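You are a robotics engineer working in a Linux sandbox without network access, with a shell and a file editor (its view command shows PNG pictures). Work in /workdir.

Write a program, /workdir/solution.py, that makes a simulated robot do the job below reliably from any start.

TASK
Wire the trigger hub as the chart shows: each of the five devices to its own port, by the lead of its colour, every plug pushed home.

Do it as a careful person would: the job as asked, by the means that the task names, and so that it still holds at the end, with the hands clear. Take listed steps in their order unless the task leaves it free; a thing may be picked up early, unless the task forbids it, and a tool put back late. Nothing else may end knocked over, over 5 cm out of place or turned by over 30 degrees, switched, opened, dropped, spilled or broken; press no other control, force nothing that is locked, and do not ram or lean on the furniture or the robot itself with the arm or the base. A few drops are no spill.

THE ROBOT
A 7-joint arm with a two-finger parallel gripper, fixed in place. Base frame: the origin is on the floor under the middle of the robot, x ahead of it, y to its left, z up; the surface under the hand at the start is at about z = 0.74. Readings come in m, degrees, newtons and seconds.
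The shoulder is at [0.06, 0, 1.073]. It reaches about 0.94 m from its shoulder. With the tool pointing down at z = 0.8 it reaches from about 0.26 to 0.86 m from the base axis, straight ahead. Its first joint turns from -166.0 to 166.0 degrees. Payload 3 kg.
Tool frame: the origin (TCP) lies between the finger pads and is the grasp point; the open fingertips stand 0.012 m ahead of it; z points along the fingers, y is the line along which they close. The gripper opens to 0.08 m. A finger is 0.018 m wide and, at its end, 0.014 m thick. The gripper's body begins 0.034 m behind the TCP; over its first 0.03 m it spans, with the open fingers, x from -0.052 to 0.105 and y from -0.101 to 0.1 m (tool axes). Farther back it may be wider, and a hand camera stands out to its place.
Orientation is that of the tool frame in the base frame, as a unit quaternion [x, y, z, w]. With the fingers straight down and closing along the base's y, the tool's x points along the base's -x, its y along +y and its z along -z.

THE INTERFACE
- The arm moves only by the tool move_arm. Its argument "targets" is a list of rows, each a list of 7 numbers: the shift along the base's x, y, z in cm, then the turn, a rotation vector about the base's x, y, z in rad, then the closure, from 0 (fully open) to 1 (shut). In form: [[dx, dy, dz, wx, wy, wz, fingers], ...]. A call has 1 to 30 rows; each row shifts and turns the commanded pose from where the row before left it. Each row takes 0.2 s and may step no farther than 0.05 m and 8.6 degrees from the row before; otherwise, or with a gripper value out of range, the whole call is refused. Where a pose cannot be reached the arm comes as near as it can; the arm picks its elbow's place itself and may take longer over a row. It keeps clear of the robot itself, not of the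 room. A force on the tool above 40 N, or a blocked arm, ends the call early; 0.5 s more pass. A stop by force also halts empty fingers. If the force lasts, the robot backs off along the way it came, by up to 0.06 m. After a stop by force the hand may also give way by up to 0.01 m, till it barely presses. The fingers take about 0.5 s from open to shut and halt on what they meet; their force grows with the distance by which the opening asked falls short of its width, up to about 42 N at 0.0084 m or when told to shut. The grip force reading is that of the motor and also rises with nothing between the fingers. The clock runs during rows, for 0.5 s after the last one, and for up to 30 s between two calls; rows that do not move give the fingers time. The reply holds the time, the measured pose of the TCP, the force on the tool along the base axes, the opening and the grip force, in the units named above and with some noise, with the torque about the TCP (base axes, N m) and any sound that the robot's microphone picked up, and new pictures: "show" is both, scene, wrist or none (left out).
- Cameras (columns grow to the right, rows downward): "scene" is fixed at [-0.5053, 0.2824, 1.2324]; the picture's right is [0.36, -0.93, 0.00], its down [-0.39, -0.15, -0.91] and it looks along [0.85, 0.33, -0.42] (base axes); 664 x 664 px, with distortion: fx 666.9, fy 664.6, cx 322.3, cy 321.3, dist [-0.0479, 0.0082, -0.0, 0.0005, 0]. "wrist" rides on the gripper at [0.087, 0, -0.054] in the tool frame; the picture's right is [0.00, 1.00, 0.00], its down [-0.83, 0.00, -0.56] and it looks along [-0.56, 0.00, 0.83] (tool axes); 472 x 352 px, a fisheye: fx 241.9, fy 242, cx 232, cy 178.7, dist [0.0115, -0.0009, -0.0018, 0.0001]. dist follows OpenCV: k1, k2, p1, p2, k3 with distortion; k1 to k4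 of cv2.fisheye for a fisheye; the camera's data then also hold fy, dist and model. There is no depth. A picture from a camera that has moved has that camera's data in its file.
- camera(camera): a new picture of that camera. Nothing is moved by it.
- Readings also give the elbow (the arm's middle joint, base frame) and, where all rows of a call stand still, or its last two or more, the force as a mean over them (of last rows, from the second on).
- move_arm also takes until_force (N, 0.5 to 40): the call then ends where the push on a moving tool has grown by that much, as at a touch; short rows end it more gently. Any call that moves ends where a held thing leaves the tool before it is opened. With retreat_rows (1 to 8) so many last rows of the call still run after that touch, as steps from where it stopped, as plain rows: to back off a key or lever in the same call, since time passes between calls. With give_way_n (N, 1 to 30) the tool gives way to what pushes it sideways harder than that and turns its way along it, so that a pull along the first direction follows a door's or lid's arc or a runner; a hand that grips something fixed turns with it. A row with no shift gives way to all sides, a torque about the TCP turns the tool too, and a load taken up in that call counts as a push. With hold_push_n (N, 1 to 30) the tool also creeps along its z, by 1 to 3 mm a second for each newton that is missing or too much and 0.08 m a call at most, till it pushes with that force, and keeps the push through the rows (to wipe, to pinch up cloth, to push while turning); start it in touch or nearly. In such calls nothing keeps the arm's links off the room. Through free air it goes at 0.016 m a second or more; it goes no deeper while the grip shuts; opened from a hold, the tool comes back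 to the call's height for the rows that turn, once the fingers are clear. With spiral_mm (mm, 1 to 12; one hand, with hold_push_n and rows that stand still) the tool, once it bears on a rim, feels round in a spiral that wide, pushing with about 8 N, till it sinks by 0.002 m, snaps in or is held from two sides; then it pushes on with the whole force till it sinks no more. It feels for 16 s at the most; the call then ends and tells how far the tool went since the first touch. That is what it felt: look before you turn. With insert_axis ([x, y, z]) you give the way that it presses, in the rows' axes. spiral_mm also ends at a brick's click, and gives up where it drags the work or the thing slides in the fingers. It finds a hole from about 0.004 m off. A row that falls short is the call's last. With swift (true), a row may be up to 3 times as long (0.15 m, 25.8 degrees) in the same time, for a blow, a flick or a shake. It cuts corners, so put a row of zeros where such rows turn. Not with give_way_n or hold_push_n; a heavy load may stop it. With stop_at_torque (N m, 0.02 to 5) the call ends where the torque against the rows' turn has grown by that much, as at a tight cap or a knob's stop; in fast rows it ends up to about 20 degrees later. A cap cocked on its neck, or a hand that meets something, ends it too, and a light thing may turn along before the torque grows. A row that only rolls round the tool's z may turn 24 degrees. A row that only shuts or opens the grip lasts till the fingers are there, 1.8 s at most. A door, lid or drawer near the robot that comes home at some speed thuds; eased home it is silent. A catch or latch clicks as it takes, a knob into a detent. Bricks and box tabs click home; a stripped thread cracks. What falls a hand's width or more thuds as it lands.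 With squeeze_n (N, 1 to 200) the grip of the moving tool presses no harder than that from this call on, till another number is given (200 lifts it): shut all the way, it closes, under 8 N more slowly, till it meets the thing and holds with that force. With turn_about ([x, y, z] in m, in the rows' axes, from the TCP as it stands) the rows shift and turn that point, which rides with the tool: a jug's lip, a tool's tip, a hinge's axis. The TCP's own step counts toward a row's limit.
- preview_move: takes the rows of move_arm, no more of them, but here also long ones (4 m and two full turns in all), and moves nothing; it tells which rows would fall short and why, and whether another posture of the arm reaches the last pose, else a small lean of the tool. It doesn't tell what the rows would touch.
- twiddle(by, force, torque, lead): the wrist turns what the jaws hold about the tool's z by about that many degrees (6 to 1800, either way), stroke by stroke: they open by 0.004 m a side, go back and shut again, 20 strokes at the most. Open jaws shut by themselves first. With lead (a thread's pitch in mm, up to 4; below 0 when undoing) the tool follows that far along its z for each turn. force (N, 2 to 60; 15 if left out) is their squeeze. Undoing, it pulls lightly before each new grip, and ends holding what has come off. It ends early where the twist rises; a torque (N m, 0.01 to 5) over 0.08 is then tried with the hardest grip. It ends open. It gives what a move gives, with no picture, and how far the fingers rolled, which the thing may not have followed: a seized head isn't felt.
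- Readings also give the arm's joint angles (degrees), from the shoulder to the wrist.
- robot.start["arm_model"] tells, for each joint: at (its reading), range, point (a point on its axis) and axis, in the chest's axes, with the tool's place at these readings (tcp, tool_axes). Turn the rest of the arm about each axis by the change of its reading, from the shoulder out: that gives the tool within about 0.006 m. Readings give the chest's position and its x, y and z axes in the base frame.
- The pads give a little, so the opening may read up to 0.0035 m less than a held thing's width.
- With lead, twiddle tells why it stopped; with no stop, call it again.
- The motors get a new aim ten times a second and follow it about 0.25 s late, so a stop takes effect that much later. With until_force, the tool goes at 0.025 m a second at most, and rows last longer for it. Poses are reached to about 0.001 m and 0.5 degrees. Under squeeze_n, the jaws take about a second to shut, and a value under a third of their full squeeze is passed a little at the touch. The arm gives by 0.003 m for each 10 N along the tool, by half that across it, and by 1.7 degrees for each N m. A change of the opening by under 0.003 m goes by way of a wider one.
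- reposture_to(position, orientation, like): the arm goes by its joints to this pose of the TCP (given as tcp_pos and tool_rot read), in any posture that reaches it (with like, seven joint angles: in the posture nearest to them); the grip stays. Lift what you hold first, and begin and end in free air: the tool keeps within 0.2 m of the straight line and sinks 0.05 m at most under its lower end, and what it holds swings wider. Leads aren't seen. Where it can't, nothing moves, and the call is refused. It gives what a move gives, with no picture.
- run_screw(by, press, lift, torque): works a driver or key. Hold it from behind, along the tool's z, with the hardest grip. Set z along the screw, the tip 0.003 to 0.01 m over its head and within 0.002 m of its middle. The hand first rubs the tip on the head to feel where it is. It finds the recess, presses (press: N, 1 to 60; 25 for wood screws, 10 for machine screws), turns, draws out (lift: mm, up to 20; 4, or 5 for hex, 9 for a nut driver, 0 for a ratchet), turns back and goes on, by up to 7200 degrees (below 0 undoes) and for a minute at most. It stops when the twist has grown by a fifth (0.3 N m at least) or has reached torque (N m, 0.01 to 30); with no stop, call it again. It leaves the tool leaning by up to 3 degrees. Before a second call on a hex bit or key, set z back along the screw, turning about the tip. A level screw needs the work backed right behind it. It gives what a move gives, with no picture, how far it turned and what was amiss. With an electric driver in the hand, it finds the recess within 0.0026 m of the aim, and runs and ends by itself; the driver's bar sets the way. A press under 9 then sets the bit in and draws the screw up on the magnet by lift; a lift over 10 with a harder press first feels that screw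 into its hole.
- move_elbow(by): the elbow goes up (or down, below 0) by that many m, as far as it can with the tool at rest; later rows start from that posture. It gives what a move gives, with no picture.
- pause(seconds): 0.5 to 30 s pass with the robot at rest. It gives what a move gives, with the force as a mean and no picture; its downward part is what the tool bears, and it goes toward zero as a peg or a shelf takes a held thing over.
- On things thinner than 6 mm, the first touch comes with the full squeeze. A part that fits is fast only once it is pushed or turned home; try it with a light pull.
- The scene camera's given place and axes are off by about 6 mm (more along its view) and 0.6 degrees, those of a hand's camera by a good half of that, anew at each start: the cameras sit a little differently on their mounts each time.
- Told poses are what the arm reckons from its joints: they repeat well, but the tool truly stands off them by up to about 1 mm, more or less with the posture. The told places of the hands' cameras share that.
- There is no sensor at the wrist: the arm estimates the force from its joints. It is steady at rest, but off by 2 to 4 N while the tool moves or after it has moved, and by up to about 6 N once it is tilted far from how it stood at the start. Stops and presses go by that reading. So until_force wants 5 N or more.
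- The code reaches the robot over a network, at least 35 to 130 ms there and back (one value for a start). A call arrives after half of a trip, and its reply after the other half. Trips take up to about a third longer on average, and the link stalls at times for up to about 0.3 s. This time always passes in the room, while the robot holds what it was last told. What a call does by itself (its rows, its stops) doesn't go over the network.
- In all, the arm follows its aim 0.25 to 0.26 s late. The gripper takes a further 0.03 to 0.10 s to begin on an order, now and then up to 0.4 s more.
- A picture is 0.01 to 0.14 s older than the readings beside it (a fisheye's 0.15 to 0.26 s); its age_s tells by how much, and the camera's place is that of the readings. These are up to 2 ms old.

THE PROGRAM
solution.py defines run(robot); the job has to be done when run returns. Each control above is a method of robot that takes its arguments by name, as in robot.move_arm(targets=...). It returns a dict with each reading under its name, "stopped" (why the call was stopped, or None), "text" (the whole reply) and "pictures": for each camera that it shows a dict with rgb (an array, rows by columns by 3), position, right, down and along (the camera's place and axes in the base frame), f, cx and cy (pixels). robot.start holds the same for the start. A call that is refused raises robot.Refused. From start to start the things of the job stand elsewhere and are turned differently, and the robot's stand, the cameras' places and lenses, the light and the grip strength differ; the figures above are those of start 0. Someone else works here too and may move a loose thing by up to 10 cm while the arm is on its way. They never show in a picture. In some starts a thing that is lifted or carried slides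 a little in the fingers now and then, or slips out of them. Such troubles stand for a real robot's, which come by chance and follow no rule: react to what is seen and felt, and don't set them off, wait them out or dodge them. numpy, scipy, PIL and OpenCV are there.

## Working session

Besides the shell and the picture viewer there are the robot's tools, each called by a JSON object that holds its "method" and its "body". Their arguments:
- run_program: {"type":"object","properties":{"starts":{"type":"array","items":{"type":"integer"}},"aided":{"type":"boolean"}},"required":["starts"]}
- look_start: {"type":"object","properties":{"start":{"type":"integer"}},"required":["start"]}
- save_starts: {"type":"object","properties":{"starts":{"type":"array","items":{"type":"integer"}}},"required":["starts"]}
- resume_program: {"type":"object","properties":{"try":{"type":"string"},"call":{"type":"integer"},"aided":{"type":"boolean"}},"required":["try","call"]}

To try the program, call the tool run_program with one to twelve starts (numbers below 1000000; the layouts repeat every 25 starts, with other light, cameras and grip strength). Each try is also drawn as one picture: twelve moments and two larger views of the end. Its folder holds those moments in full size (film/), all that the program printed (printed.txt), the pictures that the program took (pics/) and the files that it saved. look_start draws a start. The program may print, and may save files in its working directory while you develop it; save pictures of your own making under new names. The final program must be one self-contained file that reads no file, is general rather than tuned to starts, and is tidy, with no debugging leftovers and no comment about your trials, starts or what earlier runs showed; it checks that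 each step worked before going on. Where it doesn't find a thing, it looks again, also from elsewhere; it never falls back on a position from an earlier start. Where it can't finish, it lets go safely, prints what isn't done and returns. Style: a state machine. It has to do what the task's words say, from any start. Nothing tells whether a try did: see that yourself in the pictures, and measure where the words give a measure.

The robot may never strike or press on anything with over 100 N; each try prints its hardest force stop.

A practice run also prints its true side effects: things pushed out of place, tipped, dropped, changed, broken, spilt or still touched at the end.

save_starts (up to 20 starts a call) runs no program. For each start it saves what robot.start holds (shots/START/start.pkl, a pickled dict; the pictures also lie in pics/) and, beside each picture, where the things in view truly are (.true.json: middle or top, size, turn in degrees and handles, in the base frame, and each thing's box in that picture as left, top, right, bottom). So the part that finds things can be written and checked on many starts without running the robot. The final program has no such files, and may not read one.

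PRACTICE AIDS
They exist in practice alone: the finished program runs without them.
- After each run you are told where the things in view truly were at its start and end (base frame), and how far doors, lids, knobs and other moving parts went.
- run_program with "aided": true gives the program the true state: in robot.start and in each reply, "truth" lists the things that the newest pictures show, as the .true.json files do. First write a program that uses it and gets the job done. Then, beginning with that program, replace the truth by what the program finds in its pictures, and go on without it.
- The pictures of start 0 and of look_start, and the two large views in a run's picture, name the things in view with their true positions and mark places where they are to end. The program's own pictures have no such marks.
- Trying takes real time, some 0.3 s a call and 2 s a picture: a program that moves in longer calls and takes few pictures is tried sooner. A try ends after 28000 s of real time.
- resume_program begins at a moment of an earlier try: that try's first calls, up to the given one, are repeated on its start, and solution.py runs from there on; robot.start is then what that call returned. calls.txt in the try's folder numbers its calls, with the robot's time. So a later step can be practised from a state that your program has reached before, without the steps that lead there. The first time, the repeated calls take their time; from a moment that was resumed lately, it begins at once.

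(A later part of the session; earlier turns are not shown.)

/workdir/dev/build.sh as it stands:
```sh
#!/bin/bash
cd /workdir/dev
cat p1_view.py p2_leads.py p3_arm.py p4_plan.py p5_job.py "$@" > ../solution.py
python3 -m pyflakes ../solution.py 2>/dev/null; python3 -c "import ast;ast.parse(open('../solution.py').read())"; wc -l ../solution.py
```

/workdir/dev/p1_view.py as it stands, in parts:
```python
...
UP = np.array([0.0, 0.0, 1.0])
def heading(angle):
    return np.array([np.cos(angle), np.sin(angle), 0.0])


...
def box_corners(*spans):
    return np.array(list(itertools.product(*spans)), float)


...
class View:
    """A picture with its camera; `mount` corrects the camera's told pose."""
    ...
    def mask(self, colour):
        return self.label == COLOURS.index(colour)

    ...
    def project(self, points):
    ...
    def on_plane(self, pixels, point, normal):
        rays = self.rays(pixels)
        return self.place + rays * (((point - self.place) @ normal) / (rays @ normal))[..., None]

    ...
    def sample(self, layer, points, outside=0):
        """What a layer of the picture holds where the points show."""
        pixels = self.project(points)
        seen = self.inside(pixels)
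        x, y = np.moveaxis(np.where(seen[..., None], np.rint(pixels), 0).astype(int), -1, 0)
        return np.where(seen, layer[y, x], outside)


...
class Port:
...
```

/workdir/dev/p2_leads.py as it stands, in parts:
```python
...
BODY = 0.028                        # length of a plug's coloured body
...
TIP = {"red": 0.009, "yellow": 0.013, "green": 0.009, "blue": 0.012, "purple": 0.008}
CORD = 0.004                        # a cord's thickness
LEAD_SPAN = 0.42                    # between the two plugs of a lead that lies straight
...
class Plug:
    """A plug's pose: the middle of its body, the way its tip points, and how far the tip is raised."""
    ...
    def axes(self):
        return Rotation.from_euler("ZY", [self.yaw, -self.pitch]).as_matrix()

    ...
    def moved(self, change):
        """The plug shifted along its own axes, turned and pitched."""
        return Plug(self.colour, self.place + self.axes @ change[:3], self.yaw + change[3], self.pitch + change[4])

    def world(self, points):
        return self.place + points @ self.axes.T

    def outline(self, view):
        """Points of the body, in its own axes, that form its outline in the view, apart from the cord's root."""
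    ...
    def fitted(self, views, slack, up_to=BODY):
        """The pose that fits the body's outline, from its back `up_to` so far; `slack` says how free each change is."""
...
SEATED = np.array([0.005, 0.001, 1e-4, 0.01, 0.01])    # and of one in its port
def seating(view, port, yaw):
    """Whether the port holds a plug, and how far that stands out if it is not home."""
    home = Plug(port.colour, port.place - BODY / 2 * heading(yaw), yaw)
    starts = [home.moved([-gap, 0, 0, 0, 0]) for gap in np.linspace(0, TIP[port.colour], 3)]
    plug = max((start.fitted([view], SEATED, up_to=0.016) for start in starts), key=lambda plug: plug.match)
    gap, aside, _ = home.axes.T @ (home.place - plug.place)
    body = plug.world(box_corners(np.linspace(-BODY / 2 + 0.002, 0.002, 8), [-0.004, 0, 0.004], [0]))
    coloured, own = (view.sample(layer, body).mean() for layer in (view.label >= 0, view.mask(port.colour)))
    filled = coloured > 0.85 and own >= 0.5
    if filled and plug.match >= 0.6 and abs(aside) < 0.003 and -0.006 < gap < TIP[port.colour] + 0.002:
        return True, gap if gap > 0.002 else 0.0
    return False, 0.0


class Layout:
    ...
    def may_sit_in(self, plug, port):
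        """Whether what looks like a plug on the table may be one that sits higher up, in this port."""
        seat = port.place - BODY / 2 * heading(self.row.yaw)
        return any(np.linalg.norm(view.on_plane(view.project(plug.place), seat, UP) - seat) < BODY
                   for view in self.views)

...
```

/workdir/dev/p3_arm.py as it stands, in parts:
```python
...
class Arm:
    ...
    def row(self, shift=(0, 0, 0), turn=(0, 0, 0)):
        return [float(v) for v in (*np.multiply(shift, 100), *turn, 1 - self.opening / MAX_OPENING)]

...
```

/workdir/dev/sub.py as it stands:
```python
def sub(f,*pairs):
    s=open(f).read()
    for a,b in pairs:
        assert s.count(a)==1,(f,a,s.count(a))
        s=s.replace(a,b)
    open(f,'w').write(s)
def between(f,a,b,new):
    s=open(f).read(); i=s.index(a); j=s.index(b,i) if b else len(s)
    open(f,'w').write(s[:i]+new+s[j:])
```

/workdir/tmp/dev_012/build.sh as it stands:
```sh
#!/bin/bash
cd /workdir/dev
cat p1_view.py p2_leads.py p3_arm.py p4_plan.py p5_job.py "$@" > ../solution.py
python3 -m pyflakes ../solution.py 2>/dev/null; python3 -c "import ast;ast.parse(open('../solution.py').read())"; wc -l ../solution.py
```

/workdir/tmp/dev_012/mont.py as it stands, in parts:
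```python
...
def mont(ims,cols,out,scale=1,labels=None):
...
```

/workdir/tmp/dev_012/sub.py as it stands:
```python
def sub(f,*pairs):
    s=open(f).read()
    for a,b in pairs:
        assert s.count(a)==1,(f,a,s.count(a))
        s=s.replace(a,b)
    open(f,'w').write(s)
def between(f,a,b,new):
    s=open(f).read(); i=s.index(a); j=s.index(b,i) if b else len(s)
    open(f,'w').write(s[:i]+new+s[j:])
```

```bash
cd /workdir/dev && cat > seat_eval.py <<'E'
import sys,pickle,glob,re
src=''.join(open(f).read() for f in ('p1_view.py','p2_leads.py'))
exec(src)
def load(f):
    D=pickle.load(open(f,'rb')); r=D['reading']
    v=View(r['pictures']['wrist'],D['mount'],r)
    c,place,yaw,_=D['plug']
    port=min([Port(cc,True,p) for cc,p in D['ports'] if cc==c],key=lambda p:np.linalg.norm(p.place-place))
    return D,v,port
def true_gap(D,port):
    T=[t for t in D['reading'].get('truth',[]) if t['name']==port.colour+' plug']
    if not T: return None
    t=min(T,key=lambda t:np.linalg.norm(np.array(t['centre'])-port.place))
    return np.array(t['centre'])
if __name__=='__main__':
    from mont import mont
    ims=[]
    for f in sys.argv[1:]:
        D,v,port=load('/workdir/runs/'+f); yaw=D['yaw']
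        home=Plug(port.colour, port.place - BODY / 2 * heading(yaw), yaw)
        fits=[home.moved([-g,0,0,0,0]).fitted([v],SEATED,up_to=0.016) for g in np.linspace(0,TIP[port.colour],3)]
        print(f,port.colour,[(round(p.match,2),np.round(home.axes.T@(home.place-p.place)*1000,1)[:2].tolist()) for p in fits],seating(v,port,yaw),true_gap(D,port),port.place.round(4))
        im=np.ascontiguousarray(D['reading']['pictures']['wrist']['rgb'][...,::-1]); c=v.project(home.place).astype(int)
        S=5; im=cv2.resize(im,None,fx=S,fy=S,interpolation=cv2.INTER_CUBIC)
        for p,col in zip(fits,[(0,0,0),(0,0,255),(255,0,0)]):
            for q in v.project(p.world(p.outline(v))): cv2.circle(im,tuple(((q+0.5)*S).astype(int)),1,col,-1)
        x,y=np.clip(c,[45,45],[472-45,352-45])
        ims.append(im[(y-45)*S:(y+45)*S,(x-45)*S:(x+45)*S])
    mont(ims,3,'/workdir/tmp/m.png',1.0,[f[4:] for f in sys.argv[1:]])
E
python3 seat_eval.py 027_start334/fit_0302.pkl 027_start334/fit_0628.pkl 027_start330/fit_0285.pkl 027_start330/fit_0381.pkl 027_start325/fit_0312.pkl 037_start7194/fit_0589.pkl
```

```text
027_start334/fit_0302.pkl yellow [(np.float64(1.0), [-2.5, -0.1]), (np.float64(1.0), [5.1, 0.0]), (np.float64(1.0), [5.3, 0.0])] (True, 0.0) [ 0.662 -0.135  0.772] [ 0.6793 -0.1339  0.7715]
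027_start334/fit_0628.pkl yellow [(np.float64(0.96), [2.8, 0.8]), (np.float64(1.0), [5.4, 0.7]), (np.float64(1.0), [5.5, 0.7])] (True, np.float64(0.005351388859316281)) [ 0.662 -0.135  0.772] [ 0.6793 -0.1339  0.7715]
027_start330/fit_0285.pkl yellow [(np.float64(1.0), [-1.2, 1.3]), (np.float64(1.0), [5.8, 1.6]), (np.float64(1.0), [6.0, 1.7])] (True, 0.0) [0.085 0.713 0.772] [0.0835 0.7302 0.7715]
027_start330/fit_0381.pkl yellow [(np.float64(1.0), [5.5, 2.4]), (np.float64(1.0), [5.8, 2.4]), (np.float64(1.0), [5.9, 2.4])] (True, np.float64(0.00552442687006029)) [0.085 0.713 0.772] [0.0835 0.7302 0.7715]
027_start325/fit_0312.pkl yellow [(np.float64(0.96), [-1.0, 0.4]), (np.float64(1.0), [7.0, 0.9]), (np.float64(1.0), [7.3, 0.9])] (True, np.float64(0.006993946206475536)) [0.235 0.71  0.77 ] [0.2358 0.7291 0.7715]
037_start7194/fit_0589.pkl blue [(np.float64(1.0), [2.2, 0.2]), (np.float64(1.0), [2.3, 0.2]), (np.float64(1.0), [2.4, 0.2])] (True, np.float64(0.00224544874730786)) [-0.155  0.717  0.772] [-0.1558  0.7313  0.7714]
```

View /workdir/tmp/m.png

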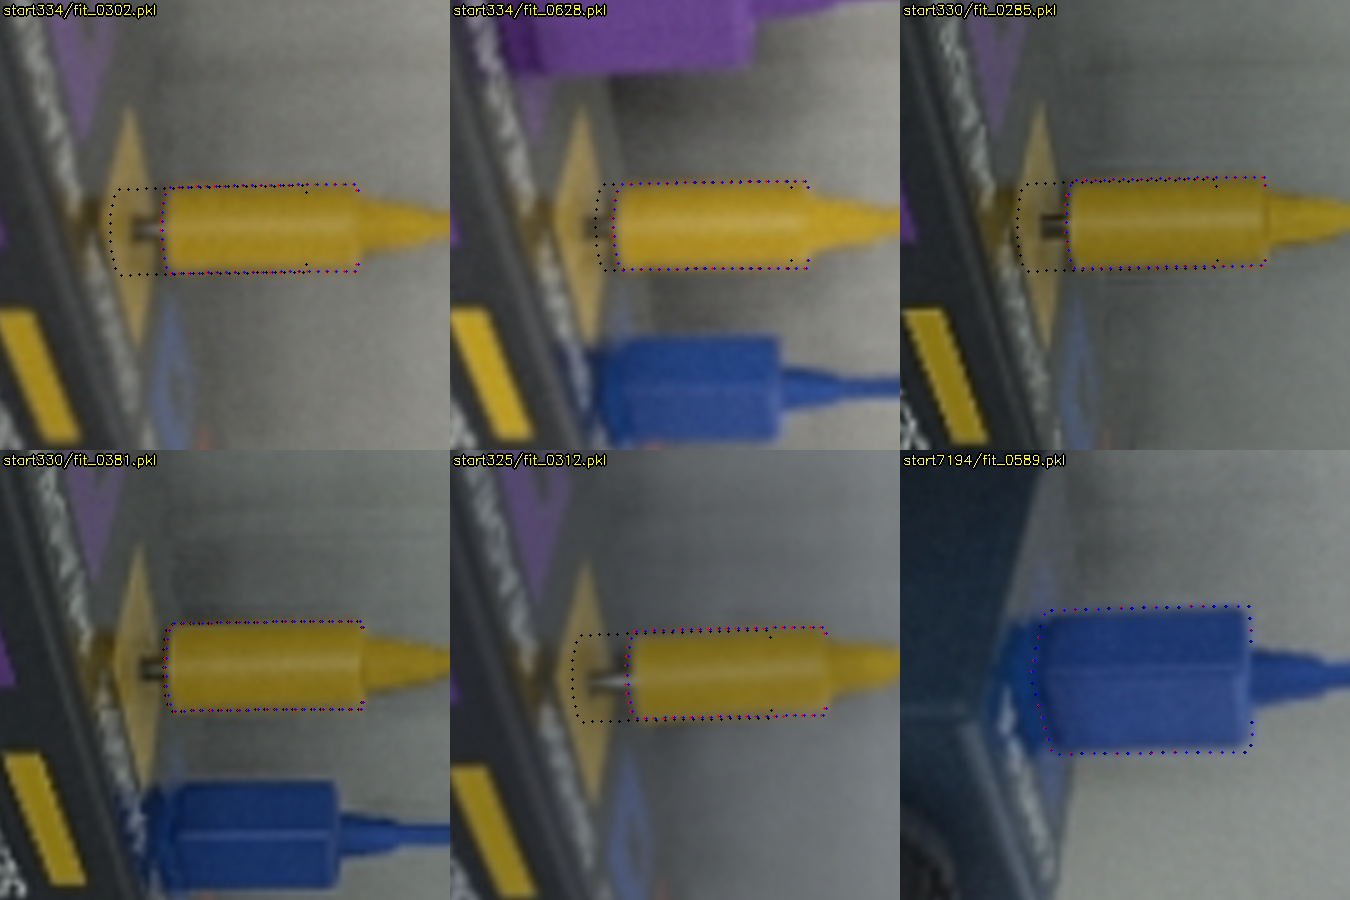

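```bash
cd /workdir/dev && cat > seat_all.py <<'E'
from seat_eval import *
from multiprocessing import Pool
def one(f):
    try:
        D=pickle.load(open(f,'rb'))
        if D.get('kind')!='SEATED': return None
        D,v,port=load(f)
    except Exception as e: return None
    yaw=D['yaw']
    home=Plug(port.colour, port.place - BODY / 2 * heading(yaw), yaw)
    fits=[home.moved([-g,0,0,0,0]).fitted([v],SEATED,up_to=0.016) for g in np.linspace(0,TIP[port.colour],3)]
    out=[]
    for p in fits:
        body = p.world(box_corners(np.linspace(-BODY / 2 + 0.002, 0.002, 8), [-0.004, 0, 0.004], [0]))
        coloured, own = (v.sample(layer, body).mean() for layer in (v.label >= 0, v.mask(port.colour)))
        out.append((p.match,*(home.axes.T@(home.place-p.place))[:2],coloured,own))
    T=true_gap(D,port)
    tg=None if T is None else (float((port.place-T)@heading(yaw)),float(np.linalg.norm(port.place-T)))
    return f,port.colour,np.array(out),tg
if __name__=='__main__':
    fs=sorted(glob.glob('/workdir/runs/0[23]*/fit_*.pkl'))
    print(len(fs))
    with Pool(4) as P: R=[r for r in P.map(one,fs,20) if r]
    pickle.dump(R,open('/workdir/tmp/seat_all.pkl','wb')); print(len(R))
E
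nproc; OMP_NUM_THREADS=1 timeout 570 python3 seat_all.py
```

```text
2
1665
1237
```

```bash
cd /workdir/dev && python3 - <<'E'
import pickle,numpy as np
R=pickle.load(open('/workdir/tmp/seat_all.pkl','rb'))
TIP = {"red": 0.009, "yellow": 0.013, "green": 0.009, "blue": 0.012, "purple": 0.008}
H={}
for c in TIP:
    g=[tg[0] for f,cc,o,tg in R if cc==c and tg and tg[1]<0.03]
    H[c]=np.median(g); print(c,len(g),np.round(np.percentile(g,[0,5,50,95,100])*1000,1))
for pref in (0,1e-3,5,10,20):
    rows=[]
    for f,c,o,tg in R:
        k=np.argmax(o[:,0]+pref*o[:,1]); m,gap,aside,col,own=o[k]
        w=col>0.85 and own>=0.5 and m>=0.6 and abs(aside)<0.003 and -0.006<gap<TIP[c]+0.002
        if tg and tg[1]<0.03: rows.append((f[14:],c,w,gap*1000,(tg[0]-H[c])*1000,m,aside*1000))
    home=[r for r in rows if r[4]<2.5]; short=[r for r in rows if r[4]>=2.5]
    print('pref',pref,'home n',len(home),'not seen',sum(not r[2] for r in home),'gap pct',np.round(np.percentile([r[3] for r in home if r[2]],[0,1,50,99,100]),1),'>2.5:',[(r[0],r[1],round(r[3],1),round(r[4],1)) for r in home if r[2] and r[3]>2.5])
    print('   short',[(r[1][0],int(r[2]),round(float(r[3]),1),round(float(r[4]),1)) for r in short])
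E
```

```text
red 267 [11.9 12.5 13.7 16.2 21.7]
yellow 470 [10.4 10.8 12.  13.2 19.1]
green 155 [12.3 12.8 14.2 15.3 16.3]
blue 158 [10.3 11.4 12.7 14.  19.9]
purple 160 [12.8 13.1 14.5 16.  16.8]
pref 0 home n 1183 not seen 2 gap pct [-5.2 -2.4 -0.7  1.8  2.2] >2.5: []
   short [('y', 1, 5.5, 5.2), ('r', 0, -3.6, 7.2), ('r', 1, -3.1, 7.2), ('r', 0, -10.6, 6.2), ('r', 0, -4.7, 6.2), ('y', 1, -0.4, 5.5), ('y', 1, 4.7, 5.5), ('r', 1, -3.9, 7.0), ('r', 0, -10.8, 8.0), ('r', 0, -2.8, 8.0), ('b', 1, 5.3, 5.5), ('r', 1, -3.7, 6.7), ('r', 0, -8.4, 6.8), ('r', 1, -4.2, 6.8), ('r', 0, -4.4, 6.8), ('r', 0, 7.1, 6.8), ('r', 1, 1.9, 2.5), ('r', 1, 2.0, 2.5), ('y', 1, -3.6, 5.7), ('y', 1, 5.6, 5.7), ('r', 1, 4.6, 4.9), ('y', 1, 7.0, 7.1), ('b', 1, 7.0, 7.1), ('y', 1, -1.2, 5.3), ('y', 1, 5.5, 5.3), ('y', 1, -2.5, 5.3), ('y', 1, 5.4, 5.3)]
pref 0.001 home n 1183 not seen 0 gap pct [-4.7 -1.9 -0.4  2.1  2.4] >2.5: []
   short [('y', 1, 5.7, 5.2), ('r', 0, -3.6, 7.2), ('r', 1, 7.8, 7.2), ('r', 0, -10.6, 6.2), ('r', 0, -3.7, 6.2), ('y', 1, 4.8, 5.5), ('y', 1, 4.9, 5.5), ('r', 1, -3.9, 7.0), ('r', 0, -10.7, 8.0), ('r', 0, -2.8, 8.0), ('b', 1, 5.4, 5.5), ('r', 0, 6.2, 6.7), ('r', 0, -3.5, 6.8), ('r', 0, 6.9, 6.8), ('r', 0, -4.3, 6.8), ('r', 0, 7.1, 6.8), ('r', 1, 2.1, 2.5), ('r', 1, 2.4, 2.5), ('y', 1, 5.5, 5.7), ('y', 1, 5.7, 5.7), ('r', 1, 4.7, 4.9), ('y', 1, 7.3, 7.1), ('b', 1, 7.1, 7.1), ('y', 1, 6.0, 5.3), ('y', 1, 5.9, 5.3), ('y', 1, 5.3, 5.3), ('y', 1, 5.5, 5.3)]
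pref 5 home n 1183 not seen 0 gap pct [-4.7 -1.9 -0.4  2.1  2.4] >2.5: []
   short [('y', 1, 5.7, 5.2), ('r', 0, -3.6, 7.2), ('r', 1, 7.8, 7.2), ('r', 0, -10.6, 6.2), ('r', 0, -3.7, 6.2), ('y', 1, 4.8, 5.5), ('y', 1, 4.9, 5.5), ('r', 1, -3.9, 7.0), ('r', 0, -10.7, 8.0), ('r', 0, -2.8, 8.0), ('b', 1, 5.4, 5.5), ('r', 0, 6.2, 6.7), ('r', 0, -3.5, 6.8), ('r', 0, 6.9, 6.8), ('r', 0, -4.3, 6.8), ('r', 0, 7.1, 6.8), ('r', 1, 2.1, 2.5), ('r', 1, 2.4, 2.5), ('y', 1, 5.5, 5.7), ('y', 1, 5.7, 5.7), ('r', 1, 4.7, 4.9), ('y', 1, 7.3, 7.1), ('b', 1, 7.1, 7.1), ('y', 1, 6.0, 5.3), ('y', 1, 5.9, 5.3), ('y', 1, 5.3, 5.3), ('y', 1, 5.5, 5.3)]
pref 10 home n 1183 not seen 0 gap pct [-4.7 -1.9 -0.4  2.1  4.6] >2.5: [('026_start307/fit_0909.pkl', 'red', np.float64(4.6), np.float64(0.5))]
   short [('y', 1, 5.7, 5.2), ('r', 0, -3.6, 7.2), ('r', 1, 7.8, 7.2), ('r', 0, -10.6, 6.2), ('r', 0, -3.7, 6.2), ('y', 1, 4.8, 5.5), ('y', 1, 4.9, 5.5), ('r', 0, 6.4, 7.0), ('r', 0, -10.7, 8.0), ('r', 0, -2.8, 8.0), ('b', 1, 5.4, 5.5), ('r', 0, 6.2, 6.7), ('r', 0, -3.5, 6.8), ('r', 0, 6.9, 6.8), ('r', 0, -4.3, 6.8), ('r', 0, 7.1, 6.8), ('r', 1, 2.1, 2.5), ('r', 1, 2.4, 2.5), ('y', 1, 5.5, 5.7), ('y', 1, 5.7, 5.7), ('r', 1, 4.7, 4.9), ('y', 1, 7.3, 7.1), ('b', 1, 7.1, 7.1), ('y', 1, 6.0, 5.3), ('y', 1, 5.9, 5.3), ('y', 1, 5.3, 5.3), ('y', 1, 5.5, 5.3)]
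pref 20 home n 1183 not seen 0 gap pct [-4.7 -1.9 -0.4  2.1  4.6] >2.5: [('026_start307/fit_0909.pkl', 'red', np.float64(4.6), np.float64(0.5))]
   short [('y', 1, 5.7, 5.2), ('r', 0, -3.6, 7.2), ('r', 1, 7.8, 7.2), ('r', 0, -10.6, 6.2), ('r', 0, -3.7, 6.2), ('y', 1, 4.8, 5.5), ('y', 1, 4.9, 5.5), ('r', 0, 6.4, 7.0), ('r', 0, -5.1, 8.0), ('r', 0, -2.8, 8.0), ('b', 1, 5.4, 5.5), ('r', 0, 6.2, 6.7), ('r', 0, -3.5, 6.8), ('r', 0, 6.9, 6.8), ('r', 0, -4.3, 6.8), ('r', 0, 7.1, 6.8), ('r', 1, 2.1, 2.5), ('r', 1, 2.4, 2.5), ('y', 1, 5.5, 5.7), ('y', 1, 5.7, 5.7), ('r', 1, 4.7, 4.9), ('y', 1, 7.3, 7.1), ('b', 1, 7.1, 7.1), ('y', 1, 6.0, 5.3), ('y', 1, 5.9, 5.3), ('y', 1, 5.3, 5.3), ('y', 1, 5.5, 5.3)]
```

```bash
cd /workdir/dev && python3 - <<'E'
from sub import sub
s=open('p2_leads.py').read()
def rep(a,b):
    global s
    assert s.count(a)==1,a
    s=s.replace(a,b)
rep('''CORD = 0.004 ''','''FLUSH = 0.0035                      # a plug that is home may seem to stand out by this much
CORD = 0.004 ''')
rep('''    starts = [home.moved([-gap, 0, 0, 0, 0]) for gap in np.linspace(0, TIP[port.colour], 3)]
    plug = max((start.fitted([view], SEATED, up_to=0.016) for start in starts), key=lambda plug: plug.match)
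''','''    fits = [home.moved([-gap, 0, 0, 0, 0]).fitted([view], SEATED, up_to=0.016)
            for gap in np.linspace(TIP[port.colour], 0, 3)]
    plug = max(fits, key=lambda plug: plug.match)       # of equal fits the outermost, as the sides fit at any depth
''')
rep("gap if gap > 0.002 else 0.0","gap if gap > FLUSH else 0.0")
rep('''        seat = port.place - BODY / 2 * heading(self.row.yaw)
        return any(np.linalg.norm(view.on_plane(view.project(plug.place), seat, UP) - seat) < BODY
''','''        back = port.place - BODY * heading(self.row.yaw)
        return any(np.linalg.norm(view.on_plane(view.project(plug.place), back, UP) - back) < BODY
''')
open('p2_leads.py','w').write(s)
E
./build.sh dbg_short.py; awk 'length>120' p*.py | head
```

```text
1451 ../solution.py
def files(run): return sorted(glob.glob(f'/workdir/runs/{run}/pics/*_wrist.png'),key=lambda f:int(f.split('/')[-1].split('_')[0]))
    mont([cv2.imread(fs[i])[::-1,::-1] for i in idx],int(sys.argv[2]),'/workdir/tmp/m.png',float(sys.argv[3]),['p%d %s'%(i,fs[i].split('/')[-1][:-10]) for i in idx])
```

{"method": "run_program", "body": {"starts": [7194], "aided": true}}

```text
start 7194: the program ran to its end; ended at 935 s after 539 calls; force stops 0; side effects: none; picture: runs/038_start7194/film.png
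truly, at the start (base frame, m): blue lead middle [0.032, 0.613, 0.743]; blue plug middle [-0.183, 0.6, 0.746], turned 93.0 degrees; blue plug middle [0.247, 0.624, 0.746], turned -87.0 degrees; red lead middle [0.076, 0.522, 0.743]; red plug middle [-0.135, 0.56, 0.746], turned 80.0 degrees; red plug middle [0.286, 0.486, 0.746], turned -99.0 degrees; yellow lead middle [0.194, 0.662, 0.743]; yellow plug middle [0.41, 0.648, 0.746], turned -94.0 degrees; yellow plug middle [-0.021, 0.675, 0.746], turned 86.0 degrees; green lead middle [0.226, 0.531, 0.743]; green plug middle [0.439, 0.543, 0.746], turned -86.0 degrees; green plug middle [0.014, 0.513, 0.747], turned 97.0 degrees; purple lead middle [0.169, 0.591, 0.743]; purple plug middle [0.383, 0.594, 0.746], turned -89.0 degrees; purple plug middle [-0.044, 0.587, 0.746], turned 91.0 degrees
truly, at the end (base frame, m): blue lead middle [-0.028, 0.62, 0.754]; blue plug middle [-0.155, 0.717, 0.772], turned 0.0 degrees; blue plug middle [0.093, 0.717, 0.772], turned 0.0 degrees; red lead middle [-0.001, 0.603, 0.755]; red plug middle [-0.05, 0.716, 0.771], turned -1.0 degrees; red plug middle [0.051, 0.716, 0.772], turned 0.0 degrees; yellow lead middle [0.217, 0.609, 0.754]; yellow plug middle [0.305, 0.718, 0.772], turned 0.0 degrees; yellow plug middle [0.135, 0.718, 0.772], turned 0.0 degrees; green lead middle [0.306, 0.607, 0.755]; green plug middle [0.38, 0.715, 0.772], turned 0.0 degrees; green plug middle [0.219, 0.716, 0.772], turned 0.0 degrees; purple lead middle [0.318, 0.629, 0.757]; purple plug middle [0.46, 0.715, 0.771], turned 0.0 degrees; purple plug middle [0.177, 0.715, 0.772], turned 1.0 degrees; wiring chart middle [0.141, 0.927, 0.873], turned 1.0 degrees
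All five devices are wired to the hub.
time 934.8 effort {'green': 4, 'red': 4, 'purple': 4, 'blue': 5, 'yellow': 5} setbacks 0
```

```bash
cd /workdir/dev && grep -E "inspect|RAISED|regrip" ../runs/038_start7194/log.txt | cut -c1-200; cp final_v2.py /workdir/tmp/final_v2_backup.py; ./build.sh; awk 'length>120' ../solution.py | wc -l; grep -n "log(\|pickle\|open(\|truth\|imwrite" ../solution.py; cp ../solution.py final_v3.py; diff final_v2.py final_v3.py
```

```text
[243|428|p60] inspect [('the yellow port of the device', True, 0.0)]
[269|472|p66] inspect [('the yellow port of the hub', True, 0.0)]
[312|545|p75] inspect [('the blue port of the hub', True, 0.0)]
[338|592|p81] inspect [('the blue port of the device', True, 0.0)]
[365|640|p87] inspect [('the purple port of the device', True, 0.0)]
[394|691|p93] inspect [('the purple port of the hub', True, 0.0)]
[421|740|p99] inspect [('the red port of the hub', True, 0.0)]
[450|789|p105] inspect [('the red port of the device', True, 0.0)]
[479|840|p111] inspect [('the green port of the device', True, 0.0)]
[507|893|p117] inspect [('the green port of the hub', True, 0.0)]
[527|928|p127] inspect [('the green port of the hub', True, 0.0), ('the purple port of the hub', True, 0.0), ('the yellow port of the hub', True, 0.0), ('the blue port of the hub', True, 0.0), ('the r
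1360 ../solution.py
0
306a307
> FLUSH = 0.0035                      # a plug that is home may seem to stand out by this much
412,413c413,415
<     starts = [home.moved([-gap, 0, 0, 0, 0]) for gap in np.linspace(0, TIP[port.colour], 3)]
<     plug = max((start.fitted([view], SEATED, up_to=0.016) for start in starts), key=lambda plug: plug.match)
---
>     fits = [home.moved([-gap, 0, 0, 0, 0]).fitted([view], SEATED, up_to=0.016)
>             for gap in np.linspace(TIP[port.colour], 0, 3)]
>     plug = max(fits, key=lambda plug: plug.match)       # of equal fits the outermost, as the sides fit at any depth
419c421
<         return True, gap if gap > 0.002 else 0.0
---
>         return True, gap if gap > FLUSH else 0.0
468,469c470,471
<         seat = port.place - BODY / 2 * heading(self.row.yaw)
<         return any(np.linalg.norm(view.on_plane(view.project(plug.place), seat, UP) - seat) < BODY
---
>         back = port.place - BODY * heading(self.row.yaw)
>         return any(np.linalg.norm(view.on_plane(view.project(plug.place), back, UP) - back) < BODY
```

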